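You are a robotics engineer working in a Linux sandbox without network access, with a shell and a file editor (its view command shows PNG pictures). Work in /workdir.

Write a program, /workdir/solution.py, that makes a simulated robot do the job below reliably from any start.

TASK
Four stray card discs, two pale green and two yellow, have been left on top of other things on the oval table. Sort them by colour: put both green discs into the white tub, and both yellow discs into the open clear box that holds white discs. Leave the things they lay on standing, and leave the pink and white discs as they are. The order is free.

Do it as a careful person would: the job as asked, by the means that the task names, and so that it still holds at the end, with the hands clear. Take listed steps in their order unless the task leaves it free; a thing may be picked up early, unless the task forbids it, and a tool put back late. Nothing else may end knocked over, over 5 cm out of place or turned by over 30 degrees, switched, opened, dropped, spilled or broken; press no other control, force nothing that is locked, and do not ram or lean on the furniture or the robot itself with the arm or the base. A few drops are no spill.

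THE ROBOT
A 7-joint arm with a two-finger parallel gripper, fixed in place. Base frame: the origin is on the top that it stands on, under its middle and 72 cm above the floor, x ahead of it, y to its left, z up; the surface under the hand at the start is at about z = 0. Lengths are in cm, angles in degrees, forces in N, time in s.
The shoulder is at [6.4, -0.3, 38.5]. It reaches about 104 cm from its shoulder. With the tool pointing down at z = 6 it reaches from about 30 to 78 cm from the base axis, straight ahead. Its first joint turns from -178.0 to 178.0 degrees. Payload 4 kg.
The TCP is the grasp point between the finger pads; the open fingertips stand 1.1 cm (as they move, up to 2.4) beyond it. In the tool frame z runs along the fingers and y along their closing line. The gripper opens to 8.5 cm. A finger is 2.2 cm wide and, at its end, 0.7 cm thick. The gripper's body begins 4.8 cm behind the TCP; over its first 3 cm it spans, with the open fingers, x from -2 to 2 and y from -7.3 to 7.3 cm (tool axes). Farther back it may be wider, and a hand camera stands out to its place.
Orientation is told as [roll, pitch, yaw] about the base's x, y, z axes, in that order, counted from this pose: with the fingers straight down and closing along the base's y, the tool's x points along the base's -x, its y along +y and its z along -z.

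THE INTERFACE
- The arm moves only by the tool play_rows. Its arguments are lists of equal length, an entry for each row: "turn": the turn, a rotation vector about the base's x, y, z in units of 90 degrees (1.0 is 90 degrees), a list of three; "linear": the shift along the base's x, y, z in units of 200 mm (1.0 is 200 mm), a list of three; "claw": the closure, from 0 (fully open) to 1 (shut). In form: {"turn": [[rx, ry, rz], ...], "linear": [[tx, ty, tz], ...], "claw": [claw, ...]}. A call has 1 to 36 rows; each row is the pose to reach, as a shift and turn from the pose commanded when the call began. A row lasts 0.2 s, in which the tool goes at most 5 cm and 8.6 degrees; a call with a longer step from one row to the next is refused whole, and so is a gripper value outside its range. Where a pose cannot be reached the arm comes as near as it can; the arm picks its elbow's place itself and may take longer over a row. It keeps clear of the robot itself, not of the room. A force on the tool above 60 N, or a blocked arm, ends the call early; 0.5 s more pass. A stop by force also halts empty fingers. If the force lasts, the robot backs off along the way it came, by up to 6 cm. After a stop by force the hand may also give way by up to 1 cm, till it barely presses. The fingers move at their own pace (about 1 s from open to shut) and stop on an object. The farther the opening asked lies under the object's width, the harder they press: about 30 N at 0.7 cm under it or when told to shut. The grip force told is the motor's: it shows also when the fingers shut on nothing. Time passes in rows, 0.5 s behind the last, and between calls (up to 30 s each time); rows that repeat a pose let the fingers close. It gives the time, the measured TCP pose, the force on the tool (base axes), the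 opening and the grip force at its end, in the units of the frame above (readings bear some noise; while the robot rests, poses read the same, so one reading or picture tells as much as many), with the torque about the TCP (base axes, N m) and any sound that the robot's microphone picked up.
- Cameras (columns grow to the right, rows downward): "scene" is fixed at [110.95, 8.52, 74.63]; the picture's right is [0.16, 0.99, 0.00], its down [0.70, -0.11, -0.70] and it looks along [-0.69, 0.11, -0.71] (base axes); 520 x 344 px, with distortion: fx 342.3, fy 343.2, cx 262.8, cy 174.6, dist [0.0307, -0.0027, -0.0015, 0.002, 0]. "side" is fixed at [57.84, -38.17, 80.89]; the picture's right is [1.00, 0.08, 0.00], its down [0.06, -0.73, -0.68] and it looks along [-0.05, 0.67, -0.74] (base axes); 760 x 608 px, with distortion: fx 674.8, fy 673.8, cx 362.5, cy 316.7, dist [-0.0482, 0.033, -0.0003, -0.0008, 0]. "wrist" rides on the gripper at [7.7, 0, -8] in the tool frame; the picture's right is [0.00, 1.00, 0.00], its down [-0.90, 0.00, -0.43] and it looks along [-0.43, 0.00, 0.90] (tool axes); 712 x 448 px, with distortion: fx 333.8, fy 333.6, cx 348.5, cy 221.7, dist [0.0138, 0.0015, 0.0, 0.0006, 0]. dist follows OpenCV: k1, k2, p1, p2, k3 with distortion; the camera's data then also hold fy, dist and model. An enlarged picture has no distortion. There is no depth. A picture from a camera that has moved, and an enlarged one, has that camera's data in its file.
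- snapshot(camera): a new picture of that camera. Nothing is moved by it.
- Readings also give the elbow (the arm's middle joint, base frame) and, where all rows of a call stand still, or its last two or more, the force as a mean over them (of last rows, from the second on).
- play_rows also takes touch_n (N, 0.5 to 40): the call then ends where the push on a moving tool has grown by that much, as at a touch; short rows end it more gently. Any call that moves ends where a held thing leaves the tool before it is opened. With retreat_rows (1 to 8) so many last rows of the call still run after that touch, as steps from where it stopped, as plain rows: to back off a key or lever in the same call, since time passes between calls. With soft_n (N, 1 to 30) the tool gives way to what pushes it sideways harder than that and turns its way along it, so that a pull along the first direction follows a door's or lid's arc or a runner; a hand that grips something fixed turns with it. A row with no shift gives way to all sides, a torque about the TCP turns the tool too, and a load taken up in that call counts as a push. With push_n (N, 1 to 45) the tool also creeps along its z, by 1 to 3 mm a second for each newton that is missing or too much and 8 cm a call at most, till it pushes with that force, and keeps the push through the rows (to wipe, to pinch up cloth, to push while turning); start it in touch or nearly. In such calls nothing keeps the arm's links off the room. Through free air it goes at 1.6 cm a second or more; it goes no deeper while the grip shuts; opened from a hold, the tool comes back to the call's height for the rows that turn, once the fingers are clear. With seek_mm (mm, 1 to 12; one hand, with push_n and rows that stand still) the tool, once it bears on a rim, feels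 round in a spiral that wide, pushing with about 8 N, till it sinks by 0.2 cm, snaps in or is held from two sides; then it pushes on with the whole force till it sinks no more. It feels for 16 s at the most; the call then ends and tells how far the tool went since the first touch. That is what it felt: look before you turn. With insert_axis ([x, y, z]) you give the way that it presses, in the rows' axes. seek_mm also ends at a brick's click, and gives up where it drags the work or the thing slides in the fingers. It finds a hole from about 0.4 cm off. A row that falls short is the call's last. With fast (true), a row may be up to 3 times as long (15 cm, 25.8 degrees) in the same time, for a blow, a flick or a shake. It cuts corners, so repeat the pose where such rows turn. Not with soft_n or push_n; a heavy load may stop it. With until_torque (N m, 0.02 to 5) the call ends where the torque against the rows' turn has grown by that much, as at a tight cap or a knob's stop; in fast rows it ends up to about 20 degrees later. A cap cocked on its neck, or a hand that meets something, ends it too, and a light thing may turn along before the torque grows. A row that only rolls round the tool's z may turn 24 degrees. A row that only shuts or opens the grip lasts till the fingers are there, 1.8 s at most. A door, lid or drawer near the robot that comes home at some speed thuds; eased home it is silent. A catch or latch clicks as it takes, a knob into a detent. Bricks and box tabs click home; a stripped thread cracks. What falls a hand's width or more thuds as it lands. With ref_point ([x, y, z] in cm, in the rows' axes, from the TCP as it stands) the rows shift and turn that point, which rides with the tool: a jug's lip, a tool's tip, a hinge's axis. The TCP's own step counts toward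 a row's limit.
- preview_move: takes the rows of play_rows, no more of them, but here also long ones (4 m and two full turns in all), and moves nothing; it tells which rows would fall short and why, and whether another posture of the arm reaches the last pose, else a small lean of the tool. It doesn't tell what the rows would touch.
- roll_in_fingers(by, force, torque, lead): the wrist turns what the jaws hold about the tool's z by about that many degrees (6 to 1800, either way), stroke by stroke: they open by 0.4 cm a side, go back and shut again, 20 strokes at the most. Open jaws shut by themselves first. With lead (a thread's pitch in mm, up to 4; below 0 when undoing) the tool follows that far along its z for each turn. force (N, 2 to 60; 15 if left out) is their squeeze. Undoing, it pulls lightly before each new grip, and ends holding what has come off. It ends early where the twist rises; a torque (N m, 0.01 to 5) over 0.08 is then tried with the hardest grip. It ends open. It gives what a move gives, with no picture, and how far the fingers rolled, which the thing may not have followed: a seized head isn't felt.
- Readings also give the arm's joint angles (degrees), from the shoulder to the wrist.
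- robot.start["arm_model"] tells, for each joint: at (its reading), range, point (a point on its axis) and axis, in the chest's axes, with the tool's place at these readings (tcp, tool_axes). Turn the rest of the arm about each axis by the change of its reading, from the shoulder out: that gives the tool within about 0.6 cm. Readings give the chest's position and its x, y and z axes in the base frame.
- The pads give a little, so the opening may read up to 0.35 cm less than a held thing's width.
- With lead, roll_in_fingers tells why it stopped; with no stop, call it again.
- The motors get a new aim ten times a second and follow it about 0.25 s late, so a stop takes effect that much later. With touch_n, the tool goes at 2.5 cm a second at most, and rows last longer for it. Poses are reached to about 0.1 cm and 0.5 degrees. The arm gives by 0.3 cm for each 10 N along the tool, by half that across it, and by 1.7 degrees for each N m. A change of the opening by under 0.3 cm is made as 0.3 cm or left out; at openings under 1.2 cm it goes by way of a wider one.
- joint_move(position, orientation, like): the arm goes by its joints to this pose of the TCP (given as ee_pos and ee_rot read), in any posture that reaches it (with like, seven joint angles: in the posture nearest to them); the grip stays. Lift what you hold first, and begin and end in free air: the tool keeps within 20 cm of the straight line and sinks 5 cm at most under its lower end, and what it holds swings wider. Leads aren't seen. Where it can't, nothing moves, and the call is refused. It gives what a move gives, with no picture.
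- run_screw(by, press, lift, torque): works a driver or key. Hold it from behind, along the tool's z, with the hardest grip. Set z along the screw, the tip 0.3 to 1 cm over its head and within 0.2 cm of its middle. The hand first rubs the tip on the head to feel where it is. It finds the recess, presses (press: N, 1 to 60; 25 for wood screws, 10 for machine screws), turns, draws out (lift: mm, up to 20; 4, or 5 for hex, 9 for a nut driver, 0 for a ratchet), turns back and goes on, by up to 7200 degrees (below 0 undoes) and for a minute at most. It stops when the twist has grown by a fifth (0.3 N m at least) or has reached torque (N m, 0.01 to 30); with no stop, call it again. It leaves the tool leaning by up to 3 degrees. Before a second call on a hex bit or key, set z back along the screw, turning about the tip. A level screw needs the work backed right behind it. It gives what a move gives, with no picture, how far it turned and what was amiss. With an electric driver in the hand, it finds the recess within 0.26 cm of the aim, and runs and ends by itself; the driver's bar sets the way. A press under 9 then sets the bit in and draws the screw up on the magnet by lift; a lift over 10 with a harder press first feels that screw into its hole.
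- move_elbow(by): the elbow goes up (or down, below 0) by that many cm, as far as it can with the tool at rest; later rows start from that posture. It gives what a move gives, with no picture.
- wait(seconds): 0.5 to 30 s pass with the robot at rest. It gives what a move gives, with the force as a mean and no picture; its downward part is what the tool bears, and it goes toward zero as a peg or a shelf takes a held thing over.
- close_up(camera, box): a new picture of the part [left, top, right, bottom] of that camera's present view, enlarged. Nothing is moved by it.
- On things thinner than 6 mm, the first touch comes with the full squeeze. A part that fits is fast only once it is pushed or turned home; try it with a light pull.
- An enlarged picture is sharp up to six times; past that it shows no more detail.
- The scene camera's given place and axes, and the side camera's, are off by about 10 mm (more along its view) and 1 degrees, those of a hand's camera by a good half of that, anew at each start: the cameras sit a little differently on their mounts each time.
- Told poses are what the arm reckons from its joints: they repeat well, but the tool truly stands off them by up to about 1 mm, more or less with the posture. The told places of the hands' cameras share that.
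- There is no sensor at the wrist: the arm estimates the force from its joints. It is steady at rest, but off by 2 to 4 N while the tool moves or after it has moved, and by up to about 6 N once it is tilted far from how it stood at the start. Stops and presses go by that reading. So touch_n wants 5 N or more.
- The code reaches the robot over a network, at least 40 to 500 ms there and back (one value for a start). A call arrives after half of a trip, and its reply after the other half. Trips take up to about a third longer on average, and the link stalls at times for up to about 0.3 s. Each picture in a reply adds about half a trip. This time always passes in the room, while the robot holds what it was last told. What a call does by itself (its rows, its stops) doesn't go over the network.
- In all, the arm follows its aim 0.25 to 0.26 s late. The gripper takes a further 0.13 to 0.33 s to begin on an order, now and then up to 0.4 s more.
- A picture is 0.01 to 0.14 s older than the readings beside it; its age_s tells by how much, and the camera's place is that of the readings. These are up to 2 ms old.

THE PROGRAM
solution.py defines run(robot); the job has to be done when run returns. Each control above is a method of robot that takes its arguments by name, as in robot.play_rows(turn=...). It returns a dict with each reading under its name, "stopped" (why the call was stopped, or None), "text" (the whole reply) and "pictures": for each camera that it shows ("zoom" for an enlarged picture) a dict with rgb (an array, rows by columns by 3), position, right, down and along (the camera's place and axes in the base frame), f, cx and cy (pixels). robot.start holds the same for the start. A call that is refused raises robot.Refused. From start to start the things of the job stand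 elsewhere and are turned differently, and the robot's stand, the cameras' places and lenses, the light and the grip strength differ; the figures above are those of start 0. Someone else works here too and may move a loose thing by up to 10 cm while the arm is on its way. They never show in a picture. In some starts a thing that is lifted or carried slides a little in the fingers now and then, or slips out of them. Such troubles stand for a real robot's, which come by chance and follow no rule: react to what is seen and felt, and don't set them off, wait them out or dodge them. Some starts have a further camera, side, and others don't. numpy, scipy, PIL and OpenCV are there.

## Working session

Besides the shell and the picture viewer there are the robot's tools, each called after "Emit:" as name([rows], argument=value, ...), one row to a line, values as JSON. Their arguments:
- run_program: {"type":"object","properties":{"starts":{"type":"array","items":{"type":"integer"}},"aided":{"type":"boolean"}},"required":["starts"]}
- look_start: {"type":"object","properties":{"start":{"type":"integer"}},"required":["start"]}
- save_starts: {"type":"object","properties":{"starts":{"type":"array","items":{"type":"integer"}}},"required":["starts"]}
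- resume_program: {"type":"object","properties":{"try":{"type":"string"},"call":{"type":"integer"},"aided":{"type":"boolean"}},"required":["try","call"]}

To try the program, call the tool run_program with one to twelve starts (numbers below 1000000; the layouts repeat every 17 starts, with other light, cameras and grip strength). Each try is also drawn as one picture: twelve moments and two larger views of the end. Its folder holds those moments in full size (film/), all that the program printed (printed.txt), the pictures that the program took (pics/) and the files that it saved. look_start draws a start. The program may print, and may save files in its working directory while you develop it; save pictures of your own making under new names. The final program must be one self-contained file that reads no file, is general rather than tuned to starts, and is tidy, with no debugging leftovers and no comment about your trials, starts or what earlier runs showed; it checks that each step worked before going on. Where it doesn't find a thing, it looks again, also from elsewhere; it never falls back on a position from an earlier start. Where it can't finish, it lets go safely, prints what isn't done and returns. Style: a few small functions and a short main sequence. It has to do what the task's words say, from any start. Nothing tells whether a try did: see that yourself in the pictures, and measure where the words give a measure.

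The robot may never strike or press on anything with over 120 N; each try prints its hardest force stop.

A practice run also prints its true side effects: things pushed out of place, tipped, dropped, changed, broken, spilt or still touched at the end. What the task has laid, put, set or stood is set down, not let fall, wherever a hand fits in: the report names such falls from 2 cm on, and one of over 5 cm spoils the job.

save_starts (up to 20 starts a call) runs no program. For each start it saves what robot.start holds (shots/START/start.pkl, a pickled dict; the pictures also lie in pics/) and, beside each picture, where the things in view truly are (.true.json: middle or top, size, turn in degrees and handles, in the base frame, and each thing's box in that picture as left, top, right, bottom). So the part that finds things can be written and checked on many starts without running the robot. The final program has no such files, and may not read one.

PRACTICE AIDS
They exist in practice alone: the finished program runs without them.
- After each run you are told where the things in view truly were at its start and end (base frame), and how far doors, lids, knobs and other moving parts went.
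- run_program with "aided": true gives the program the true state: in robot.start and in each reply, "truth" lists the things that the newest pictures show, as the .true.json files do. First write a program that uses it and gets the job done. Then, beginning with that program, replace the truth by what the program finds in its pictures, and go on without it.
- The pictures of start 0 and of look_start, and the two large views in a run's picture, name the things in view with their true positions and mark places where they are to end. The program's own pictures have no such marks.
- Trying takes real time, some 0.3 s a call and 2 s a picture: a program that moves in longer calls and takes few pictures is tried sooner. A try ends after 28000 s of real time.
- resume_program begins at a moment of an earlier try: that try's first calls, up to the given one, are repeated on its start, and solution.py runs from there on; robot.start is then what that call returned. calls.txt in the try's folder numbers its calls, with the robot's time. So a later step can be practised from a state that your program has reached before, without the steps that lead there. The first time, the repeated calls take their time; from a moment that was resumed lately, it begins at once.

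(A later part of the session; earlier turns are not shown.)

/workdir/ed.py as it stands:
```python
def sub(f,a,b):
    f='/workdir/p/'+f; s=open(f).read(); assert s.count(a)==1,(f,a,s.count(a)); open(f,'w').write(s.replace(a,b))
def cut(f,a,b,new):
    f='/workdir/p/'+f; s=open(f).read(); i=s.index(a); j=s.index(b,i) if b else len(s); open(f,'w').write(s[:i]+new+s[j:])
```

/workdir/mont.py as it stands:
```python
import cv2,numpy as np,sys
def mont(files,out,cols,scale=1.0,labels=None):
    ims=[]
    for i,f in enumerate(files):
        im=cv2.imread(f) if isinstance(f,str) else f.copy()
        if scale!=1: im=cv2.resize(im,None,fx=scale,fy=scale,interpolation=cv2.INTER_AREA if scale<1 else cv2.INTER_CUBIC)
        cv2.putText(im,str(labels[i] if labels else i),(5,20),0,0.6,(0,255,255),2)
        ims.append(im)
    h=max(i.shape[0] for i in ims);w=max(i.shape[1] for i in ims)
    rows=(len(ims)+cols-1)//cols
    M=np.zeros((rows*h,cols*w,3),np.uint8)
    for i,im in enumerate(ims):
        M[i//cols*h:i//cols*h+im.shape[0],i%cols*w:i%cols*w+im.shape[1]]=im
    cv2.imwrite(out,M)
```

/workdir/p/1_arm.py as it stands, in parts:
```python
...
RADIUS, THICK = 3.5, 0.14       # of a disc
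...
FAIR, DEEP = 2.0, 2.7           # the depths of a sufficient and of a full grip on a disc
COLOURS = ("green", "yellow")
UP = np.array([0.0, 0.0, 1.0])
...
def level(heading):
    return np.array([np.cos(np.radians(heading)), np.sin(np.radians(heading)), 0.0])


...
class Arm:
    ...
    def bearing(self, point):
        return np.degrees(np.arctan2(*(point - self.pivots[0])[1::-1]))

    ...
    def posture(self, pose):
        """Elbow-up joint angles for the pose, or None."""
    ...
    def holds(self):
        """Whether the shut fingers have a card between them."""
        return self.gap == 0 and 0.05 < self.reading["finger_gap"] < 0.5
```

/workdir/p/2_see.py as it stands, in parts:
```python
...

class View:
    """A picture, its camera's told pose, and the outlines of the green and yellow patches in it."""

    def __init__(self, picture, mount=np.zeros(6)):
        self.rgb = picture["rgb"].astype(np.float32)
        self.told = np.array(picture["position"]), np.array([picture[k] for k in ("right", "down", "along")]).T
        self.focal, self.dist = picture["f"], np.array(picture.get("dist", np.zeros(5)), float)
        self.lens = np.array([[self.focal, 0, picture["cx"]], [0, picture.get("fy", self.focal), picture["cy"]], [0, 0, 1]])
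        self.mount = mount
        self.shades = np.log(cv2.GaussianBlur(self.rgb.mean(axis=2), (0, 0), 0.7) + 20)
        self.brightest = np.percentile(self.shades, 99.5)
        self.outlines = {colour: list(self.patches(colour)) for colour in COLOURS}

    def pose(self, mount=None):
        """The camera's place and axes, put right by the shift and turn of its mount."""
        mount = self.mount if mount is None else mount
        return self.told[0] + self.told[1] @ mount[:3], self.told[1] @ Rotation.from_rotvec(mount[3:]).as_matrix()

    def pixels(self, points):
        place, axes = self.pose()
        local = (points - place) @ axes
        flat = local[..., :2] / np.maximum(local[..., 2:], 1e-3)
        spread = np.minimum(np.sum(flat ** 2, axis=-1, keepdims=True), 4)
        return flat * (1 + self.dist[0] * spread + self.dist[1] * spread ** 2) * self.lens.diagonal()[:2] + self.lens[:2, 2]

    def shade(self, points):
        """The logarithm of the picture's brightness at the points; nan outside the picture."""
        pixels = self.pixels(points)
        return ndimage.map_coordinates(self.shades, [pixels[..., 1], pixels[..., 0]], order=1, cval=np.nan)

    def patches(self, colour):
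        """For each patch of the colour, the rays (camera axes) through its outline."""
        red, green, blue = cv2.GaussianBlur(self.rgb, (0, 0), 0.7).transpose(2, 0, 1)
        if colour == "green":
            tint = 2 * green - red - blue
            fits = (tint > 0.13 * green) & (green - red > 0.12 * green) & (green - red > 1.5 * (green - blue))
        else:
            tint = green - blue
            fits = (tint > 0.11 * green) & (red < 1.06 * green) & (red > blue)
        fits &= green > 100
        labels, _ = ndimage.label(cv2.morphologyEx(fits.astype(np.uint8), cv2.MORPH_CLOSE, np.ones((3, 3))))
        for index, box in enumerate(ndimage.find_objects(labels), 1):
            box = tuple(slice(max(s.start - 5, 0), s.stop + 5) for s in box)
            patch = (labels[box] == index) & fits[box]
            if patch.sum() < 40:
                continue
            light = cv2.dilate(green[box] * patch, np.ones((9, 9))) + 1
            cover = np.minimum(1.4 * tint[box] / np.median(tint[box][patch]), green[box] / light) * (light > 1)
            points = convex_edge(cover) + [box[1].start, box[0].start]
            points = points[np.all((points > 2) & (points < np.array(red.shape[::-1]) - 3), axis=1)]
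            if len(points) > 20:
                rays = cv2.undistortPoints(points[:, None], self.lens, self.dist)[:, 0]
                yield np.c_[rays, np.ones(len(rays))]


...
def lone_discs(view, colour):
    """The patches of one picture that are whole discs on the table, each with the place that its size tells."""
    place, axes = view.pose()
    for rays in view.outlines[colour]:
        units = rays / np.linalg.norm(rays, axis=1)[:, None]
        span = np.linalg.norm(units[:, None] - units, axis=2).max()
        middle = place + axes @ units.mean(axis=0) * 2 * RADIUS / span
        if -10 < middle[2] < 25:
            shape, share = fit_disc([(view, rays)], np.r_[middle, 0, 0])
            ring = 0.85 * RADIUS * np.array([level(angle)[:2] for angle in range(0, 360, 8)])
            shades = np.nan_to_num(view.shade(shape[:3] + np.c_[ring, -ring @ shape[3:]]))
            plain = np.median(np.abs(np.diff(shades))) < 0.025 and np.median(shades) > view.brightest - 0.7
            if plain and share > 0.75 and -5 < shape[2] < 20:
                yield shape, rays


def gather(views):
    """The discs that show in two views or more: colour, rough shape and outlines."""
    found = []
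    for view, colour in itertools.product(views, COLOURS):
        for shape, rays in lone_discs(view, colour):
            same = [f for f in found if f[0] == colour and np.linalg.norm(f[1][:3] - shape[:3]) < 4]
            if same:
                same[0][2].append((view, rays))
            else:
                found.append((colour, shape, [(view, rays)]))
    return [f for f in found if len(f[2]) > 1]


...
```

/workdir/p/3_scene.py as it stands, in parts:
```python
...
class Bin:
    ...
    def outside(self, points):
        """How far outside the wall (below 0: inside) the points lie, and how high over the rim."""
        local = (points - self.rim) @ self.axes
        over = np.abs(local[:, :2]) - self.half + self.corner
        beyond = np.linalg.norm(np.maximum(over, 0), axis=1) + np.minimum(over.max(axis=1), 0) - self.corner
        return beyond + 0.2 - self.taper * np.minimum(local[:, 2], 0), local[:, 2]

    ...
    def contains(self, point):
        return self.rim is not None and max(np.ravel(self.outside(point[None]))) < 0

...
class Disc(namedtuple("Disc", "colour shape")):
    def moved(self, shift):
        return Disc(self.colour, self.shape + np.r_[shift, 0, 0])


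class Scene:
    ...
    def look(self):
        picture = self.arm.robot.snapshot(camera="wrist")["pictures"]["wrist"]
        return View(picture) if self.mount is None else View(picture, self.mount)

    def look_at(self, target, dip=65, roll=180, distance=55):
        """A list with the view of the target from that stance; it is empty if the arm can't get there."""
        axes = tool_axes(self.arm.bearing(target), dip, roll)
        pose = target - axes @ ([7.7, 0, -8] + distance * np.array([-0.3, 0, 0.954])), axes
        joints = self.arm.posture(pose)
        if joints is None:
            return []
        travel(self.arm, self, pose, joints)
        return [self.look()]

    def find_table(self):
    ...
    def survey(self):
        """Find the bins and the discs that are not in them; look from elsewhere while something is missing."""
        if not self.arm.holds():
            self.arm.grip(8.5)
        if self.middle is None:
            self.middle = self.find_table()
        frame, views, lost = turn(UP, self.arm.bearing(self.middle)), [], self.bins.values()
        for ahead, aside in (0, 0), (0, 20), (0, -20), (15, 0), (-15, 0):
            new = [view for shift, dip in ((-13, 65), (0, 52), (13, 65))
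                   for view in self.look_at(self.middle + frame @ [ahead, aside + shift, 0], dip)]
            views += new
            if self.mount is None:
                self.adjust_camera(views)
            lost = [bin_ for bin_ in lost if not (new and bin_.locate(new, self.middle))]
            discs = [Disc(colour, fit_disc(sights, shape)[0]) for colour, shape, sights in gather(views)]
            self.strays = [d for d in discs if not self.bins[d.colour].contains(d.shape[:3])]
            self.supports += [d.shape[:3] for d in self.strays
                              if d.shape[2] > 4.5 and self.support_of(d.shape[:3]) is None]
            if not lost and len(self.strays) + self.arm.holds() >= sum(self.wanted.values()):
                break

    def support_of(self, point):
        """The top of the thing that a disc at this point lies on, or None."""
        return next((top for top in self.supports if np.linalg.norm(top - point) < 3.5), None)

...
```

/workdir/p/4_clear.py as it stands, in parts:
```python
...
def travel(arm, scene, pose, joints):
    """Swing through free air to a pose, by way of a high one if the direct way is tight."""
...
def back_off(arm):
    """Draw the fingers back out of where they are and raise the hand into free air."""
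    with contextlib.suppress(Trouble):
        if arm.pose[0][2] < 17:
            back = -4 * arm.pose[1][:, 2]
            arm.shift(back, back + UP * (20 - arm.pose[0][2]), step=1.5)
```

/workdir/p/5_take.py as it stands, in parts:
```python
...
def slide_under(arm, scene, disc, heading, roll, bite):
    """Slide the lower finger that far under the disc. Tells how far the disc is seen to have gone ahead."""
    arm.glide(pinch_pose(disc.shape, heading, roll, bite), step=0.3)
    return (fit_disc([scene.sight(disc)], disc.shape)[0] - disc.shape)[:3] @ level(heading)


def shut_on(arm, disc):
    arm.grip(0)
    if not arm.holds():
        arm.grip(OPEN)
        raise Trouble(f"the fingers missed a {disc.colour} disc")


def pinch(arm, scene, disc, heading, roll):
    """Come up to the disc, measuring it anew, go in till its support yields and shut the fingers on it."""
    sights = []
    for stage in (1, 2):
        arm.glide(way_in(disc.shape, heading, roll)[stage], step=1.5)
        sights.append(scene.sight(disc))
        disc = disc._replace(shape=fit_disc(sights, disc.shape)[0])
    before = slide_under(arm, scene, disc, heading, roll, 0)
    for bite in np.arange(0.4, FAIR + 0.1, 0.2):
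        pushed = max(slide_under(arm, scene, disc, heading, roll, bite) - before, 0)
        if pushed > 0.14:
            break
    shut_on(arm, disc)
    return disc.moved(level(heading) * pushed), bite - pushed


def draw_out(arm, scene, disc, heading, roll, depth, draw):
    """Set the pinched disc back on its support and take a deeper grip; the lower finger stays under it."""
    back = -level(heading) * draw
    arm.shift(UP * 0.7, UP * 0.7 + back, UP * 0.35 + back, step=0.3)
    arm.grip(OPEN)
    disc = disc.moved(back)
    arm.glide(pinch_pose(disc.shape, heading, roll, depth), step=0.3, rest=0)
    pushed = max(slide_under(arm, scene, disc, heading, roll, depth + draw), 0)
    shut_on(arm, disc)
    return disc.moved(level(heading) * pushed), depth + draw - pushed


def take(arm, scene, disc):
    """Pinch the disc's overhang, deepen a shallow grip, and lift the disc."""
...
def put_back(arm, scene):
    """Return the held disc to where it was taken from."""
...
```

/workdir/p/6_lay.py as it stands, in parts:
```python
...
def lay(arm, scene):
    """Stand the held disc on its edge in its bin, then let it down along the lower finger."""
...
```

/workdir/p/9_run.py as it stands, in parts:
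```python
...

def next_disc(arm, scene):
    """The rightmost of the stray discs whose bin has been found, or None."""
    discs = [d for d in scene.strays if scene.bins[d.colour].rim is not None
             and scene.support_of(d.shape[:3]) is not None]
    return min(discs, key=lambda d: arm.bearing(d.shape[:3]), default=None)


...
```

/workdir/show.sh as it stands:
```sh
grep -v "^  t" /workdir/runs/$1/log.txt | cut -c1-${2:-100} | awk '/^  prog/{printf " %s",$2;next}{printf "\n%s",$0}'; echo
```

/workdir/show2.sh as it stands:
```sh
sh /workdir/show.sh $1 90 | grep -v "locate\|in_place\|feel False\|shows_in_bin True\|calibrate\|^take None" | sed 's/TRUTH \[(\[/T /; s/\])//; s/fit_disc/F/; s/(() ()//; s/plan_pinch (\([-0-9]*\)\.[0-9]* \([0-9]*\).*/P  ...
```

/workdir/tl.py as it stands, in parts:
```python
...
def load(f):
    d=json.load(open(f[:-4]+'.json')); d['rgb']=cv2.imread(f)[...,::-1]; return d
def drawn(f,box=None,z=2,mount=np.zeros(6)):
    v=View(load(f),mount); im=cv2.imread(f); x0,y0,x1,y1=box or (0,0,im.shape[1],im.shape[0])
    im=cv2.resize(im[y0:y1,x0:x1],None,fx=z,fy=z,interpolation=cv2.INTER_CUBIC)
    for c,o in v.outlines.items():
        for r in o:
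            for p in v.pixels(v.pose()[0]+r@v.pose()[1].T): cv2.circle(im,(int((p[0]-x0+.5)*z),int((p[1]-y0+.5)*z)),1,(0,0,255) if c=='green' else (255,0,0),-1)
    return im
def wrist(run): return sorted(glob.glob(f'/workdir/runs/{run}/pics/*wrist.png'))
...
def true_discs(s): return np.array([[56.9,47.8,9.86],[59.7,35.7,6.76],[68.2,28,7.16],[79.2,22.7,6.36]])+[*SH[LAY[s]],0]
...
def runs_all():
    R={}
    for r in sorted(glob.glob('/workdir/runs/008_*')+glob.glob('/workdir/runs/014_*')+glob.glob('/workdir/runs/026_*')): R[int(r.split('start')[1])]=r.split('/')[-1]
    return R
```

Emit:
run_program(starts=[20,19,22,27], aided=true)

```text
start 20: the program ran to its end; ended at 370 s after 196 calls; force stops 0; side effects: none; picture: runs/028_start20/film.png
truly, at the start (base frame, cm): card disc middle [79.2, 22.7, 6.3], turned -45.0 degrees; purple-seal clip box middle [60.3, -1.3, 3.4], turned -39.0 degrees; card disc middle [68.2, 28.0, 7.1], turned -45.0 degrees; card disc middle [59.7, 35.7, 6.7], turned -45.0 degrees; storage tub middle [33.3, 44.6, 5.8], turned -32.0 degrees; card disc middle [56.9, 47.8, 9.8], turned -45.0 degrees; ball of twine middle [68.2, 28.0, 3.5], turned -45.0 degrees; card disc middle [55.8, 23.7, 0.3], turned -126.0 degrees; card disc middle [61.4, 15.0, 0.2], turned -90.0 degrees; card disc middle [52.8, 19.1, 0.1], turned -180.0 degrees; card disc middle [56.7, 11.7, 0.2], turned 63.0 degrees; card disc middle [52.1, 22.4, 0.2], turned -82.0 degrees; card disc middle [50.0, 17.7, 0.3], turned 47.0 degrees; card disc middle [54.5, 11.3, 0.1], turned 36.0 degrees; card disc middle [47.9, 13.0, 0.7], turned -178.0 degrees; card disc middle [48.4, 13.1, 0.6], turned -75.0 degrees
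truly, at the end (base frame, cm): card disc middle [63.3, -3.1, 1.2], turned 20.0 degrees; purple-seal clip box middle [60.3, -1.3, 3.4], turned -39.0 degrees; card disc middle [59.1, 0.5, 1.1], turned 77.0 degrees; card disc middle [34.4, 46.6, 0.5], turned -64.0 degrees; storage tub middle [33.3, 44.6, 5.8], turned -32.0 degrees; card disc middle [33.8, 46.5, 0.7], turned 125.0 degrees; glue stick cap middle [56.9, 47.8, 8.3], turned -45.0 degrees
truly, parts that move: dial turns from 0 (shut) to 355 (open) degrees: 0 at the start, 0 to 0.6 on the way, 0.6 at the end; purple lid two-dot clip turns from 90 (shut) to 0 (open) degrees: -5 at the start, -5 to -5 on the way, -5 at the end; purple lid one-dot clip turns from 90 (shut) to 0 (open) degrees: -4 at the start, -4 to -4 on the way, -4 at the end; purple lid four-dot clip turns from 90 (shut) to 0 (open) degrees: 6 at the start, 6 to 6 on the way, 6 at the end; purple lid three-dot clip turns from 90 (shut) to 0 (open) degrees: 12 at the start, 12 to 12 on the way, 12 at the end

start 19: the program ran to its end; ended at 366 s after 198 calls; force stops 0; side effects: none; picture: runs/028_start19/film.png
truly, at the start (base frame, cm): card disc middle [75.7, 19.1, 6.3], turned -45.0 degrees; purple-seal clip box middle [56.7, -4.8, 3.4], turned -39.0 degrees; card disc middle [64.7, 24.4, 7.1], turned -45.0 degrees; card disc middle [56.2, 32.2, 6.7], turned -45.0 degrees; storage tub middle [29.8, 41.1, 5.8], turned -32.0 degrees; card disc middle [53.4, 44.2, 9.8], turned -45.0 degrees; card disc middle [29.3, 37.8, 0.4], turned 134.0 degrees; card disc middle [30.1, 46.0, 0.4], turned 140.0 degrees; card disc middle [27.9, 24.7, 0.1], turned -118.0 degrees; card disc middle [34.8, 25.8, 0.1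], turned -43.0 degrees; card disc middle [27.5, 18.9, 0.3], turned 55.0 degrees; card disc middle [38.9, 27.7, 0.2], turned -109.0 degrees; card disc middle [33.3, 20.2, 0.3], turned 13.0 degrees; card disc middle [26.2, 14.5, 0.3], turned 64.0 degrees
truly, at the end (base frame, cm): card disc middle [55.4, -2.9, 1.1], turned 91.0 degrees; purple-seal clip box middle [56.7, -4.8, 3.4], turned -39.0 degrees; card disc middle [55.6, -3.1, 1.2], turned 76.0 degrees; card disc middle [29.7, 42.7, 0.5], turned -55.0 degrees; storage tub middle [29.8, 41.1, 5.8], turned -32.0 degrees; card disc middle [31.5, 43.4, 0.7], turned -70.0 degrees
truly, parts that move: dial turns from 0 (shut) to 355 (open) degrees: 0 at the start, 0 to 0.6 on the way, 0.6 at the end; purple lid two-dot clip turns from 90 (shut) to 0 (open) degrees: -5 at the start, -5 to -5 on the way, -5 at the end; purple lid one-dot clip turns from 90 (shut) to 0 (open) degrees: -4 at the start, -4 to -4 on the way, -4 at the end; purple lid four-dot clip turns from 90 (shut) to 0 (open) degrees: 6 at the start, 6 to 6 on the way, 6 at the end; purple lid three-dot clip turns from 90 (shut) to 0 (open) degrees: 12 at the start, 12 to 12 on the way, 12 at the end

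start 22: the program ran to its end; ended at 329 s after 191 calls; force stops 0; side effects: none; picture: runs/028_start22/film.png
truly, at the start (base frame, cm): card disc middle [75.7, 19.1, 6.3], turned -45.0 degrees; purple-seal clip box middle [56.7, -4.8, 3.4], turned -39.0 degrees; card disc middle [64.7, 24.4, 7.1], turned -45.0 degrees; card disc middle [56.2, 32.2, 6.7], turned -45.0 degrees; storage tub middle [29.8, 41.1, 5.8], turned -32.0 degrees; card disc middle [53.4, 44.2, 9.8], turned -45.0 degrees; glue stick cap middle [53.4, 44.2, 8.3], turned -45.0 degrees; flask cup middle [56.6, 32.5, 3.3], turned -45.0 degrees; glue stick middle [53.4, 44.2, 4.5], turned -45.0 degrees; card disc middle [38.9, 27.7, 0.2], turned -109.0 degrees; card disc middle [40.3, 21.9, 0.2], turned 115.0 degrees; card disc middle [34.8, 25.8, 0.1], turned -43.0 degrees; card disc middle [37.8, 20.1, 0.6], turned -29.0 degrees; card disc middle [29.3, 37.8, 0.4], turned 134.0 degrees; card disc middle [37.4, 18.4, 0.5], turned 176.0 degrees; card disc middle [48.5, 18.9, 0.2], turned -82.0 degrees
truly, at the end (base frame, cm): card disc middle [59.8, -6.7, 1.2], turned 24.0 degrees; purple-seal clip box middle [56.7, -4.8, 3.4], turned -39.0 degrees; card disc middle [55.7, -3.2, 1.1], turned 75.0 degrees; card disc middle [30.5, 42.9, 0.5], turned -69.0 degrees; storage tub middle [29.8, 41.1, 5.8], turned -32.0 degrees; card disc middle [30.7, 42.2, 0.7], turned 115.0 degrees
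truly, parts that move: dial turns from 0 (shut) to 355 (open) degrees: 0 at the start, 0 to 1 on the way, 1 at the end; purple lid two-dot clip turns from 90 (shut) to 0 (open) degrees: -5 at the start, -5 to -5 on the way, -5 at the end; purple lid one-dot clip turns from 90 (shut) to 0 (open) degrees: -4 at the start, -4 to -4 on the way, -4 at the end; purple lid four-dot clip turns from 90 (shut) to 0 (open) degrees: 6 at the start, 6 to 6 on the way, 6 at the end; purple lid three-dot clip turns from 90 (shut) to 0 (open) degrees: 12 at the start, 12 to 12 on the way, 12 at the end

start 27: the program ran to its end; ended at 335 s after 195 calls; force stops 0; side effects: none; picture: runs/028_start27/film.png
truly, at the start (base frame, cm): card disc middle [72.1, 22.6, 6.3], turned -45.0 degrees; purple-seal clip box middle [53.2, -1.3, 3.4], turned -39.0 degrees; card disc middle [61.2, 27.9, 7.1], turned -45.0 degrees; card disc middle [52.7, 35.7, 6.7], turned -45.0 degrees; storage tub middle [26.3, 44.6, 5.8], turned -32.0 degrees; card disc middle [49.9, 47.7, 9.8], turned -45.0 degrees; card disc middle [26.6, 49.5, 0.4], turned 140.0 degrees; card disc middle [25.8, 41.4, 0.4], turned 134.0 degrees; card disc middle [24.4, 28.2, 0.1], turned -118.0 degrees
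truly, at the end (base frame, cm): card disc middle [55.2, -2.1, 1.2], turned -139.0 degrees; purple-seal clip box middle [53.2, -1.3, 3.4], turned -39.0 degrees; card disc middle [52.1, 0.4, 1.2], turned 79.0 degrees; card disc middle [27.5, 46.0, 0.5], turned -70.0 degrees; storage tub middle [26.3, 44.6, 5.8], turned -32.0 degrees; card disc middle [27.4, 45.0, 0.7], turned -74.0 degrees; glue stick cap middle [49.9, 47.7, 8.3], turned -45.0 degrees
truly, parts that move: dial turns from 0 (shut) to 355 (open) degrees: 0 at the start, 0 to 0.4 on the way, 0 at the end; purple lid two-dot clip turns from 90 (shut) to 0 (open) degrees: -5 at the start, -5 to -5 on the way, -5 at the end; purple lid one-dot clip turns from 90 (shut) to 0 (open) degrees: -4 at the start, -4 to -4 on the way, -4 at the end; purple lid four-dot clip turns from 90 (shut) to 0 (open) degrees: 6 at the start, 6 to 6 on the way, 6 at the end; purple lid three-dot clip turns from 90 (shut) to 0 (open) degrees: 12 at the start, 12 to 12 on the way, 12 at the end
```

```bash
cd /workdir && sh show2.sh 028_start19; sh show2.sh 028_start22 | cut -c1-520; sh show2.sh 028_start27 | cut -c1-520
```

```text
|
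survey [53.4  44.15  9.91] [56.22 32.14  6.81] [75.68 19.02  6.36] [64.71 24.35  7.17]|P 25 90|T 75.7,19.1,6.3],0|F [75.57 19.07  6.43  0.    0.  ] 1.00 0.14 0.13 0.14|T 75.7,19.2,6.3],0 0.19|T 75.9,19.2,6.3],0 0.37|pinch ((yellow [75.77 19.17  6.43  0.    0.   0.77)|T 75.4,19.0,6.3],0 0.31|draw_out ((yellow [75.42 19.    6.43  0.    0.   1.17)|T 74.1,18.4,6.2],4 0.09|draw_out ((yellow [74.11 18.38  6.43  0.    0.   2.61)|T 53.6,-2.0,21.8],76|
survey [53.39 44.12  9.92] [56.22 32.12  6.85] [64.7  24.34  7.19]|P 32 90|T 64.7,24.4,7.1],0|F [64.64 24.38  7.22  0.    0.  ] 1.00 0.05 0.06|T 64.8,24.5,7.1],0 0.17|T 65.0,24.6,7.1],0 0.46|pinch ((yellow [64.99 24.6   7.22  0.    0.   0.39)|T 64.4,24.2,7.1],0 0.05|draw_out ((yellow [64.44 24.25  7.22  0.    0.   1.04)|T 63.5,23.7,7.0],5 0.54|draw_out ((yellow [63.5  23.65  7.22  0.    0.   2.16)|T 53.7,-2.1,21.4],76|
survey [53.38 44.1   9.95] [56.21 32.11  6.88]|P 52 90|T 56.2,32.2,6.7],0|F [56.12 32.11  6.85  0.    0.  ] 1.00 0.12 0.13 0.15|T 56.4,32.4,6.7],0 0.40|pinch ((green [56.29 32.33  6.85  0.    0.   0.52)|T 55.9,31.8,6.7],0 0.11|draw_out ((green [55.92 31.85  6.85  0.    0.   1.12)|T 54.9,30.6,6.7],0 -0.03|draw_out ((green [54.96 30.6   6.85  0.    0.   2.70)|T 31.5,44.4,22.0],76|
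survey [53.41 44.13  9.9 ]|P 52 270|T 53.4,44.2,9.8],0|F [53.37 44.12  9.91  0.    0.  ] 1.00 0.06 0.07 0.08 0.06 0.08 0.06 0.10 0.06 0.08 0.08|pinch ((green [53.38 44.14  9.91  0.    0.   1.97)|T 33.3,44.5,21.2],76|
survey|
|
survey [53.37 44.07  9.75] [56.16 32.03  6.71] [75.56 18.89  6.29] [64.61 24.23  7.06]|P 35 90|T 75.7,19.1,6.3],0|F [75.6  19.1   6.47  0.01  0.  ] 0.99 0.14 0.13 0.14 0.20|T 75.9,19.3,6.3],0 0.42|pinch ((yellow [75.83 19.26  6.47  0.01  0.   0.72)|T 75.4,18.8,6.3],0 0.18|draw_out ((yellow [75.4  18.96  6.47  0.01  0.   1.25)|T 74.4,18.1,6.3],4 0.18|draw_out ((yellow [74.35 18.22  6.47  0.01  0.   2.52)|T 60.1,-7.6,21.6],118|
survey [53.38 44.05  9.74] [56.18 32.02  6.67] [64.64 24.21  7.01]|P 32 90|T 64.7,24.4,7.1],0|F [64.7  24.38  7.25  0.01  0.  ] 1.00 0.12 0.15|T 64.9,24.5,7.1],0 0.37|pinch ((yellow [64.91 24.52  7.25  0.01  0.   0.35)|T 64.3,24.2,7.1],0 0.13|draw_out ((yellow [64.43 24.21  7.25  0.01  0.   0.92)|T 63.6,23.6,7.0],5 0.76|draw_out ((yellow [63.64 23.71  7.25  0.01  0.   1.86)|T 53.8,-2.2,21.2],76|
survey [53.39 44.06  9.77] [56.19 32.03  6.7 ]|P 52 90|T 56.2,32.2,6.7],0|F [56.07 32.12  6.94  0.01  0.  ] 0.97 0.27 0.22 0.28|T 56.3,32.4,6.7],0 0.49|pinch ((green [56.2  32.29  6.94  0.01  0.   0.58)|T 55.9,31.8,6.7],0 0.25|draw_out ((green [55.93 31.93  6.94  0.01  0.   1.04)|T 54.9,30.5,6.7],0 0.04|draw_out ((green [54.94 30.64  6.94  0.01  0.   2.66)|T 32.6,44.0,21.6],76|
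survey [53.4  44.06  9.73]|P 52 270|T 53.4,44.2,9.8],0|F [53.29 44.22  9.88  0.   -0.  ] 1.00 0.06 0.10 0.10 0.09 0.07 0.11 0.10 0.11 0.13 0.10|pinch ((green [53.32 44.25  9.88  0.   -0.   1.96)|T 32.9,43.2,20.8],103|
survey|
|
survey [49.9  47.7   9.97] [52.72 35.68  6.88] [72.18 22.56  6.46] [61.2  27.88  7.24]|P 38 90|T 72.1,22.6,6.3],0|F [71.91 22.57  6.54  0.    0.  ] 0.97 0.18 0.18 0.16 0.16 0.18|T 72.3,22.7,6.3],0 0.40|pinch ((yellow [72.08 22.7   6.54  0.    0.   0.98)|T 71.9,22.4,6.3],0 0.32|draw_out ((yellow [71.78 22.47  6.54  0.    0.   1.36)|T 71.0,21.6,6.3],4 0.19|draw_out ((yellow [70.89 21.75  6.54  0.    0.   2.51)|T 56.4,-3.9,21.6],76|arrive TROUBLE the arm stopped short (stopped in row 8: the force on the tool changed b
survey [49.89 47.72  9.95] [52.73 35.71  6.83] [61.22 27.9   7.15]|P 36 90|T 61.2,27.9,7.1],0|F [61.08 27.88  7.3   0.    0.  ] 1.00 0.10 0.10|T 61.2,28.0,7.1],0 0.17|T 61.3,28.1,7.1],0 0.34|pinch ((yellow [61.27 28.03  7.3   0.    0.   0.56)|T 60.9,27.8,7.1],0 0.28|draw_out ((yellow [60.93 27.78  7.3   0.    0.   0.98)|T 60.0,27.1,7.0],4 0.54|draw_out ((yellow [60.01 27.08  7.3   0.    0.   2.13)|T 50.4,1.3,21.1],76|
survey [49.88 47.65 10.05] [52.71 35.65  6.96]|P 57 90|T 52.7,35.7,6.7],0|F [52.58 35.62  6.93  0.    0.  ] 1.00 0.11 0.09 0.10|T 52.8,35.9,6.7],0 0.31|pinch ((green [52.69 35.79  6.93  0.    0.   0.60)|T 52.5,35.3,6.7],0 0.18|draw_out ((green [52.41 35.36  6.93  0.    0.   1.11)|T 51.6,34.0,6.7],0 0.00|draw_out ((green [51.56 34.02  6.93  0.    0.   2.70)|T 29.1,47.2,21.6],76|
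survey [49.87 47.71  9.96]|P 57 270|T 49.9,47.7,9.8],0|F [49.81 47.58  9.91 -0.   -0.  ] 1.00 0.09 0.11 0.12 0.10 0.10 0.10 0.14 0.15 0.10 0.11|pinch ((green [49.82 47.6   9.91 -0.   -0.   1.98)|T 29.6,46.2,21.2],76|
survey|
```

```bash
cd /workdir && python3 - <<'E'
from ed import *
cut('5_take.py','    before = slide_under(arm, scene, disc, heading, roll, 0)','def draw_out','''    before = slide_under(arm, scene, disc, heading, roll, 0)
    for bite in np.arange(0.4, FAIR + 0.3, 0.2):
        gone = slide_under(arm, scene, disc, heading, roll, bite)
        if gone > before + 0.14:
            break
    shut_on(arm, disc)
    return disc.moved(level(heading) * gone), bite - gone


''')
sub('5_take.py','''    pushed = max(slide_under(arm, scene, disc, heading, roll, depth + draw), 0)
    shut_on(arm, disc)
    return disc.moved(level(heading) * pushed), depth + draw - pushed''','''    gone = slide_under(arm, scene, disc, heading, roll, depth + draw)
    shut_on(arm, disc)
    return disc.moved(level(heading) * gone), depth + draw - gone''')
E
cat tv13.py; cat > tv14.py <<'E'
from tl import *
class V0(View):
    def patches(s,c): return []
R=runs_all()
def col(v,pts):
    p=v.pixels(pts).round().astype(int); ok=(p[:,0]>=0)&(p[:,0]<712)&(p[:,1]>=0)&(p[:,1]<448)
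    return np.median(v.rgb[p[ok,1],p[ok,0]],axis=0) if ok.sum()>5 else np.full(3,np.nan)
ring=np.array([level(a) for a in range(0,360,10)])
for s,r in sorted(R.items()):
    D=true_discs(s); v=V0(load(wrist(r)[2])); out=[]
    for d in D: c=col(v,d+2.9*ring); out.append('%3d %.2f %.2f'%(c[1],c[0]/c[1],c[2]/c[1]))
    to=v.pose()[0]-D[2]; a=np.degrees(np.arctan2(to[1],to[0]))
    c=col(v,np.array([D[2]+3.7*level(a+k)-UP*h for k in range(-40,41,5) for h in (1.5,2,2.5)])); out.append('tw %3d %.2f %.2f'%(c[1],c[0]/c[1],c[2]/c[1]))
    g=v.rgb.reshape(-1,3); m=g.min(axis=1); c=np.median(g[(m>np.percentile(m,97))],axis=0); out.append('W %3d %.2f %.2f'%(c[1],c[0]/c[1],c[2]/c[1]))
    print('%2d'%s,' | '.join(out))
E
python3 tv14.py
```

```text
from tl import *
from multiprocessing import Pool
def one(a):
    s,run=a; T=true_discs(s); fs=wrist(run)
    k=[i for i,f in enumerate(fs) if json.load(open(f[:-4]+'.json'))['position'][2]>45]
    n=7 if s>12 else 6
    V=[View(load(f)) for f in fs[1:n+1]]; F=gather(V); m=calibrate(F); seen=np.zeros(4,int); err=np.zeros(4); false=[]
    for v in V: v.mount=m
    for c,sh,si in F:
        p=fit_disc(si,sh)[0][:3]; j=np.argmin(np.linalg.norm(T-p,axis=1)); d=np.linalg.norm(T[j]-p)
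        if d<2 and (c=='green')==(j<2): seen[j]=len(si); err[j]=d
        else: false.append((c,p.round(1).tolist(),len(si)))
    late=[]
    if s>12 and s not in (19,22,24,27):
        for f in fs[-3:]:
            v=View(load(f),m)
            late+=[(c,sh[:3].round(1).tolist()) for c in COLOURS for sh,_ in lone_discs(v,c) if sh[2]>3.5]
    return s,seen,err,false,late
with Pool(2) as P: R=P.map(one,sorted(runs_all().items()))
print('seen sum',sum(r[1] for r in R),'mean err',np.mean([r[2] for r in R],0))
for s,seen,err,false,late in R:
    if seen.min()<4 or err.max()>0.3 or false or late: print(s,seen,err,false,late)
 0 228 0.75 0.91 | 227 0.75 0.91 | 214 1.00 0.73 | 222 1.00 0.71 | tw  69 1.12 0.87 | W 206 0.85 1.02
 2 233 0.78 0.97 | 230 0.77 0.97 | 225 0.97 0.77 | 227 0.97 0.78 | tw  90 1.02 0.90 | W 221 0.87 1.02
 3 235 0.73 0.97 | 229 0.73 0.97 | 219 0.95 0.77 | 219 0.95 0.76 | tw  81 1.01 0.94 | W 214 0.85 1.07
 4 254 0.81 0.96 | 254 0.79 0.94 | 233 0.99 0.78 | 254 1.00 0.75 | tw  82 1.07 0.87 | W 251 0.82 0.97
 5 195 0.74 0.93 | 197 0.74 0.92 | 189 0.98 0.74 | 191 0.98 0.73 | tw  74 1.07 0.89 | W 178 0.89 1.09
 6 194 0.75 0.92 | 192 0.74 0.91 | 171 0.99 0.80 | 197 0.98 0.72 | tw  72 1.10 0.86 | W 183 0.86 1.03
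 7 235 0.69 1.00 | 238 0.69 1.00 | 221 0.89 0.81 | 230 0.90 0.79 | tw  76 0.97 0.95 | W 220 0.86 0.93
 8 204 0.75 0.91 | 202 0.74 0.91 | 196 0.99 0.72 | 204 1.00 0.72 | tw  77 1.09 0.86 | W 186 0.84 1.02
 9 230 0.73 0.93 | 226 0.73 0.92 | 189 0.95 0.82 | 188 0.95 0.81 | tw  58 0.91 0.91 | W 212 0.85 1.03
10 199 0.68 0.97 | 200 0.67 0.96 | 163 0.89 0.86 | 197 0.89 0.76 | tw  69 0.97 0.93 | W 186 0.85 0.90
11 222 0.75 0.90 | 219 0.75 0.89 | 213 1.00 0.70 | 216 0.99 0.69 | tw 107 1.04 0.80 | W 205 0.86 1.02
12 211 0.75 0.93 | 209 0.74 0.92 | 166 1.00 0.83 | 193 0.98 0.75 | tw  54 1.15 0.87 | W 195 0.86 1.05
13 212 0.76 0.92 | 214 0.75 0.92 | 190 1.01 0.78 | 206 1.00 0.73 | tw  78 1.10 0.86 | W 191 0.87 1.04
14 253 0.71 0.96 | 253 0.71 0.97 | 210 0.94 0.86 | 245 0.93 0.76 | tw  88 1.02 0.92 | W 226 0.89 1.08
15 243 0.75 0.96 | 245 0.76 0.96 | 235 0.96 0.77 | 237 0.96 0.76 | tw 106 1.05 0.88 | W 218 0.97 1.10
16 223 0.73 0.92 | 224 0.73 0.92 | 193 0.97 0.80 | 215 0.96 0.72 | tw  80 1.05 0.88 | W 204 0.87 1.03
17 220 0.74 0.95 | 216 0.74 0.95 | 206 0.98 0.76 | 206 0.98 0.74 | tw 101 1.06 0.91 | W 197 0.88 1.09
18 236 0.76 0.91 | 235 0.76 0.91 | 206 1.03 0.76 | 222 1.02 0.71 | tw  70 1.10 0.87 | W 207 0.90 1.05
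19 224 0.79 0.92 | 230 0.77 0.91 | 186 1.02 0.83 | 212 1.01 0.73 | tw  84 1.08 0.85 | W 215 0.85 1.00
20 189 0.75 0.90 | 187 0.75 0.89 | 158 1.00 0.78 | 171 0.99 0.69 | tw  66 1.06 0.85 | W 172 0.93 1.08
21 181 0.77 0.94 | 178 0.77 0.93 | 155 1.03 0.77 | 160 1.02 0.72 | tw  66 1.08 0.91 | W 161 0.89 1.07
22 184 0.72 0.93 | 183 0.72 0.92 | 168 0.96 0.75 | 169 0.95 0.72 | tw  83 1.02 0.87 | W 162 0.90 1.07
23 228 0.76 0.95 | 224 0.75 0.94 | 190 0.97 0.83 | 216 0.97 0.75 | tw  77 1.05 0.87 | W 205 0.87 1.05
24 229 0.81 0.95 | 238 0.84 0.95 | 229 1.07 0.76 | 234 1.07 0.74 | tw  97 1.11 0.91 | W 219 0.96 1.06
25 223 0.72 0.93 | 220 0.72 0.94 | 187 0.94 0.84 | 215 0.95 0.73 | tw 108 1.01 0.87 | W 202 0.88 1.06
26 254 0.75 0.91 | 254 0.73 0.90 | 224 0.98 0.75 | 236 0.98 0.71 | tw  92 1.05 0.84 | W 222 0.89 1.06
27 191 0.71 0.97 | 193 0.71 0.96 | 178 0.94 0.76 | 181 0.94 0.75 | tw  75 1.03 0.89 | W 169 0.88 1.12
28 213 0.70 0.95 | 210 0.70 0.95 | 164 0.95 0.88 | 194 0.94 0.75 | tw  66 1.02 0.88 | W 186 0.90 1.11
29 221 0.74 0.93 | 222 0.73 0.93 | 209 0.96 0.74 | 218 0.96 0.73 | tw  84 1.05 0.89 | W 198 0.87 1.08
30 205 0.74 0.92 | 206 0.74 0.92 | 194 0.98 0.74 | 198 0.98 0.72 | tw  77 1.06 0.87 | W 186 0.89 1.05
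```

```bash
cd /workdir && python3 - <<'E'
from ed import *
sub('2_see.py','fits = (tint > 0.13 * green) & (green - red > 0.12 * green) & (green - red > 1.5 * (green - blue))','fits = (tint > 0.11 * green) & (green - red > 0.09 * green) & (green - red > 1.5 * (green - blue))')
sub('2_see.py','fits = (tint > 0.11 * green) & (red < 1.06 * green) & (red > blue)','fits = (tint > 0.11 * green) & (red < green + 0.45 * tint) & (red > blue)')
E
time python3 tv13.py; cat tv7.py; python3 tv7.py | tail -15
```

```text
seen sum [156 183 183 178] mean err [0.13 0.11 0.11 0.13]
7 [5 6 6 5] [0.08 0.13 0.07 0.13] [('green', [61.0, 28.0, 8.2], 2)] []
14 [4 5 5 7] [0.2  0.17 0.19 0.21] [] [('green', [27.8, 41.2, 10.1]), ('green', [28.6, 44.0, 10.8])]
16 [6 7 7 6] [0.11 0.13 0.06 0.07] [] [('yellow', [57.6, -4.3, 4.9])]
20 [6 7 7 6] [0.06 0.09 0.08 0.11] [] [('yellow', [58.4, 1.7, 6.4])]
21 [5 5 5 7] [0.14 0.17 0.09 0.1 ] [] [('green', [27.9, 42.8, 5.3]), ('green', [28.2, 44.2, 5.3])]
23 [5 7 7 6] [0.2  0.17 0.23 0.24] [] [('green', [35.3, 45.8, 4.1])]
25 [5 5 5 7] [0.11 0.1  0.11 0.1 ] [] [('green', [31.3, 41.9, 3.9])]
28 [6 7 7 6] [0.06 0.12 0.06 0.05] [] [('green', [31.1, 39.2, 7.0]), ('green', [31.9, 40.4, 11.1])]
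29 [5 5 5 7] [0.1  0.11 0.12 0.18] [] [('green', [28.1, 42.2, 9.0]), ('green', [28.9, 44.6, 9.4])]
30 [6 7 7 6] [0.15 0.09 0.13 0.15] [] [('yellow', [54.4, -1.5, 8.1]), ('green', [31.0, 39.4, 7.3]), ('green', [31.7, 41.4, 7.7])]
import tl
from tl import *
from multiprocessing import Pool
def one(a):
    s,tl.TW,tl.TH,tl.FACE=a
    T=true_discs(s); fs=wrist(f'008_start{s}')
    V=[View(load(f)) for f in fs[1:7]]; m=calibrate(gather(V)); out=[]
    for d in range(4 if s not in (8,12) else 1):
        p=T[3-d]; c='yellow' if d<2 else 'green'; sh=np.r_[p,0,0]; sights=[]; e=[]
        for k in (0,1,2):
            v=View(load(fs[7+11*d+k]),m); r=min(v.outlines[c],key=lambda r:np.median(np.abs(misses(v,r,sh)))); sights.append((v,r))
        h=v.told[1]@[0,.43,.9]; h[2]=0; h/=np.linalg.norm(h)
        f=[fit_disc(x,sh)[0] for x in (sights[:2],sights[1:2],sights[2:])]
        out.append([(f[0][:3]-p)@h,f[0][2]-p[2],np.degrees(f[0][3:]@h[:2]),(f[1][:3]-p)@h,(f[2]-f[1])[:3]@h,d])
    return out
with Pool(2) as P:
  for a in ((1.4,.7,3.45),(1.4,.7,3.48)):
    n=np.vstack(P.map(one,[(s,*a) for s in (0,2,3,4,5,6,7,9,10,11)]))
    print(a,'mean',n.mean(0)[:5],'sd',n.std(0)[:5],'step by disc',[n[n[:,5]==d,4].mean().round(2).item() for d in range(4)],'glue max',np.abs(n[n[:,5]==3,4]).max().round(2))
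(1.4, 0.7, 3.45) mean [-0.04  0.05  0.09  0.07  0.01] sd [0.08 0.05 0.16 0.08 0.04] step by disc [-0.02, 0.05, 0.01, 0.01] glue max 0.06
(1.4, 0.7, 3.48) mean [-0.06  0.05  0.22  0.16 -0.  ] sd [0.08 0.05 0.16 0.08 0.05] step by disc [-0.03, 0.03, -0.0, -0.0] glue max 0.06
real	0m39.559s
user	1m16.837s
sys	0m0.486s
```

```bash
cd /workdir && grep -l "no longer" runs/0{08,14,26,28}_*/printed.txt; grep -h "Trouble" runs/0{08,14,26,28}_*/printed.txt | cut -c1-150 | sort | uniq -c | sort -rn | head; ls runs/028_start27; grep -B3 -A3 TROUBLE runs/028_start27/log.txt | cut -c1-220; grep -B4 -m1 -A1 "refused" runs/026_start19/log.txt | cut -c1-250
```

```text
runs/026_start24/printed.txt
     22 Trouble: the arm refused a move (it found no way there; nothing moved).
     12 Trouble: a yellow disc is no longer where it was.
      2 Trouble: the arm stopped short (stopped in row 10: the held thing left the tool; the commanded pose is now the measured one).
      1 Trouble: the arm stopped short (the held thing left the tool; the commanded pose is now the measured one).
      1 Trouble: the arm stopped short (stopped in row 7: the held thing left the tool; the commanded pose is now the measured one).
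      1 Trouble: the arm stopped short (stopped in row 6: the held thing left the tool; the commanded pose is now the measured one).
calls.txt
film
film.png
log.txt
pics
printed.txt
solution.py
TRUTH [([56.4, -3.9, 21.6], 76)]
in_place 
  t84.8 [56.1  -3.16  9.92] [-0.6, -1.6, -1.0] 0.17 [ 11.  47.  11. 105.  10.  22.  23.]
arrive TROUBLE the arm stopped short (stopped in row 8: the force on the tool changed by as much as was asked; the commanded pose now lies on the row's line, as far along as the tool got)
feel True
  t89.0 [56.12 -3.13  8.49] [-1.0, -1.6, -0.1] 2.61 [ 11.  49.  12. 105.  10.  20.  23.]
  t91.7 [53.57  0.37  5.33] [-0.2, -0.7, 0.4] 2.61 [ -1.  52.  -3. 101.   5.  27.  31.]
  t124.5 [41.39 23.05 43.46] [-1.0, 1.4, -0.2] 8.5 [ 31.  -8.  -2. 121.  -0.  29.   0.]
  t127.2 [43.75 37.48 47.02] [-0.6, -0.1, -0.5] 8.5 [43. 12. -2. 86.  0. 57. -0.]
  t130.4 [29.88  4.81 47.02] [0.0, 1.3, -0.1] 8.5 [ 10. -29.  -0. 119.  -1.  64.   1.]
  t134.1 [18.06 -0.29 42.82] [-0.3, 0.4, -0.1] 8.5 [-24. -38.   9. 127. -12.  82.  51.]
survey TROUBLE the arm refused a move (it found no way there; nothing moved)
  t135.9 [18.06 -0.29 42.82] [-0.3, 0.4, -0.1] 8.5 [-24. -38.   9. 127. -12.  82.  51.]
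```

```bash
cd /workdir && python3 - <<'E'
from ed import *
cut('2_see.py','        self.outlines = {colour','    def pose(self','''        self.tints, self.masks = colour_masks(self.rgb)
        self.outlines = {colour: list(self.patches(colour)) for colour in COLOURS}

''')
cut('2_see.py','    def shade(self','        for index, box in','''    def sample(self, image, points):
        """The image's values where the points show; nan outside the picture."""
        pixels = self.pixels(points)
        return ndimage.map_coordinates(image, [pixels[..., 1], pixels[..., 0]], float, order=1, cval=np.nan)

    def shade(self, points):
        """The logarithm of the picture's brightness at the points."""
        return self.sample(self.shades, points)

    def patches(self, colour):
        """For each patch of the colour, the rays (camera axes) through its outline."""
        green, tint, fits = self.soft[..., 1], self.tints[colour], self.masks[colour]
        labels, _ = ndimage.label(cv2.morphologyEx(fits.astype(np.uint8), cv2.MORPH_CLOSE, np.ones((3, 3))))
''')
sub('2_see.py','np.array(red.shape[::-1])','np.array(green.shape[::-1])')
sub('2_see.py','self.rgb = picture["rgb"].astype(np.float32)','self.soft = cv2.GaussianBlur(picture["rgb"].astype(np.float32), (0, 0), 0.7)')
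sub('2_see.py','np.log(cv2.GaussianBlur(self.rgb.mean(axis=2), (0, 0), 0.7) + 20)','np.log(self.soft.mean(axis=2) + 20)')
sub('2_see.py','colour_masks(self.rgb)','colour_masks(self.soft)')
sub('2_see.py','class View:','''def colour_masks(rgb):
    """For green and for yellow: how strongly each pixel is tinted so, and whether it passes for that colour."""
    red, green, blue = rgb.transpose(2, 0, 1)
    tints = {"green": 2 * green - red - blue, "yellow": green - blue}
    hues = {"green": green - red > np.maximum(0.09 * green, 1.5 * (green - blue)),
            "yellow": (red > blue) & (red - green < 0.45 * (green - blue))}
    return tints, {c: hues[c] & (tints[c] > 0.11 * green) & (green > 100) for c in COLOURS}


class View:''')
cut('2_see.py','            ring = 0.85','def gather','''            ring = 0.85 * RADIUS * np.array([level(angle)[:2] for angle in range(0, 360, 8)])
            ring = shape[:3] + np.c_[ring, -ring @ shape[3:]]
            shades = np.nan_to_num(view.shade(ring))
            plain = np.median(np.abs(np.diff(shades))) < 0.025 and np.median(shades) > view.brightest - 0.7
            coloured = np.mean(view.sample(view.masks[colour], ring) > 0.5) > 0.6
            if plain and coloured and share > 0.75 and -5 < shape[2] < 20:
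                yield shape, rays


''')
sub('3_scene.py','''        return self.rim is not None and max(np.ravel(self.outside(point[None]))) < 0''','''        return self.rim is not None and self.outside(point[None])[0][0] < 0''')
sub('3_scene.py','''        joints = self.arm.posture(pose)
        if joints is None:
            return []
        travel(self.arm, self, pose, joints)
        return [self.look()]''','''        joints = self.arm.posture(pose)
        with contextlib.suppress(Trouble):
            if joints is not None and np.linalg.norm(pose[0][:2]) > 22:
                travel(self.arm, self, pose, joints)
                return [self.look()]
        return []''')
sub('3_scene.py','''        for ahead, aside in (0, 0), (0, 20), (0, -20), (15, 0), (-15, 0):
            new = [view for shift, dip in ((-13, 65), (0, 52), (13, 65))
                   for view in self.look_at(self.middle + frame @ [ahead, aside + shift, 0], dip)]''','''        for ahead, aside, steeper in (0, 0, 0), (8, 0, 15), (0, 20, 15), (0, -20, 15):
            new = [view for shift, dip in ((-13, 65), (0, 52), (13, 65))
                   for view in self.look_at(self.middle + frame @ [ahead, aside + shift, 0], dip + steeper)]''')
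cut('9_run.py','def next_disc',None,'''def next_disc(arm, scene, tried):
    """Of the stray discs that can be pinched and whose bin is known: the least tried, then the rightmost."""
    def rank(disc):
        return sum(np.linalg.norm(place - disc.shape[:3]) < 4 for place in tried), arm.bearing(disc.shape[:3])

    return min((d for d in scene.strays if scene.bins[d.colour].rim is not None
                and scene.support_of(d.shape[:3]) is not None), key=rank, default=None)


def finish(arm, scene):
    """Leave the hand empty and clear, and tell what is not done."""
    if arm.holds():
        with contextlib.suppress(Trouble):
            put_back(arm, scene)
        back_off(arm)
    for colour, count in scene.wanted.items():
        if count > 0:
            print(f"Not done: {count} {colour} disc(s) not seen to be laid in the {scene.bins[colour].name}.")


def run(robot):
    arm = Arm(robot)
    scene, tried = Scene(arm), []
    for _ in range(12):
        try:
            scene.survey()
            if not arm.holds():
                disc = next_disc(arm, scene, tried)
                if disc is None:
                    break
                tried.append(disc.shape[:3])
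                take(arm, scene, disc)
            lay(arm, scene)
        except Trouble as trouble:
            print(f"Trouble: {trouble}.")
            back_off(arm)
    finish(arm, scene)
''')
E
sed -i 's/v\.rgb\[/v.soft[/' tl.py; sh build.sh; python3 tv13.py | cut -c1-150; python3 - <<'E'
from tl import *
W=wrist('026_start24'); T=true_discs(24)
for i in (8,9,10,11):
    v=View(load(W[i])); print(i,[(c,sh[:3].round(1).tolist()) for c in COLOURS for sh,_ in lone_discs(v,c)])
E
```

```text
808 solution.py
seen sum [147 183 183 175] mean err [0.14 0.11 0.11 0.13]
14 [4 5 5 7] [0.2  0.17 0.19 0.21] [] [('green', [27.8, 41.2, 10.1]), ('green', [28.6, 44.0, 10.8])]
16 [5 7 7 6] [0.13 0.12 0.06 0.07] [] [('yellow', [57.6, -4.3, 4.9])]
20 [5 7 7 6] [0.09 0.09 0.08 0.11] [] [('yellow', [58.4, 1.7, 6.4])]
21 [5 5 5 7] [0.14 0.17 0.09 0.1 ] [] [('green', [27.9, 42.8, 5.3]), ('green', [28.2, 44.2, 5.3])]
23 [5 7 7 6] [0.2  0.17 0.23 0.24] [] [('green', [35.3, 45.8, 4.1])]
25 [5 5 5 7] [0.11 0.1  0.11 0.1 ] [] [('green', [31.3, 41.9, 3.9])]
28 [5 7 7 6] [0.06 0.12 0.05 0.05] [] [('green', [31.1, 39.2, 7.0]), ('green', [31.9, 40.4, 11.1])]
29 [4 5 5 7] [0.08 0.11 0.12 0.19] [] [('green', [28.1, 42.2, 9.0]), ('green', [28.9, 44.6, 9.4])]
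30 [5 7 7 6] [0.18 0.09 0.13 0.15] [] [('yellow', [54.4, -1.5, 8.1]), ('green', [31.0, 39.4, 7.3]), ('green', [31.7, 41.4, 7.7])]
8 [('green', [50.0, 47.6, 9.4]), ('green', [52.7, 35.6, 6.6]), ('yellow', [72.3, 22.4, 5.9]), ('yellow', [60.0, 28.8, 8.8])]
9 [('yellow', [72.7, 22.6, 6.0])]
10 [('yellow', [72.8, 22.7, 6.3])]
11 [('green', [49.8, 47.9, 8.8]), ('green', [52.7, 35.7, 5.8]), ('yellow', [72.4, 22.7, 5.0]), ('yellow', [61.2, 27.8, 6.5])]
```

```bash
cd /workdir && python3 - <<'E'
from tl import *
W=wrist('026_start24'); T=true_discs(24); out=[]
for i in (8,9,2,5):
    v=View(load(W[i])); p=v.pixels(T); c=p[1:].mean(0).astype(int); h=130 if i in(8,9) else 90
    x0=int(np.clip(c[0]-h,0,712-2*h)); y0=int(np.clip(c[1]-h*.7,0,448-1.4*h))
    out.append(cv2.resize(drawn(W[i],(x0,y0,x0+2*h,y0+int(1.4*h)),3),(500,350),interpolation=cv2.INTER_AREA))
cv2.imwrite('m1.png',np.vstack([np.hstack(out[:2]),np.hstack(out[2:])]))
E
```

```text
(no output)
```

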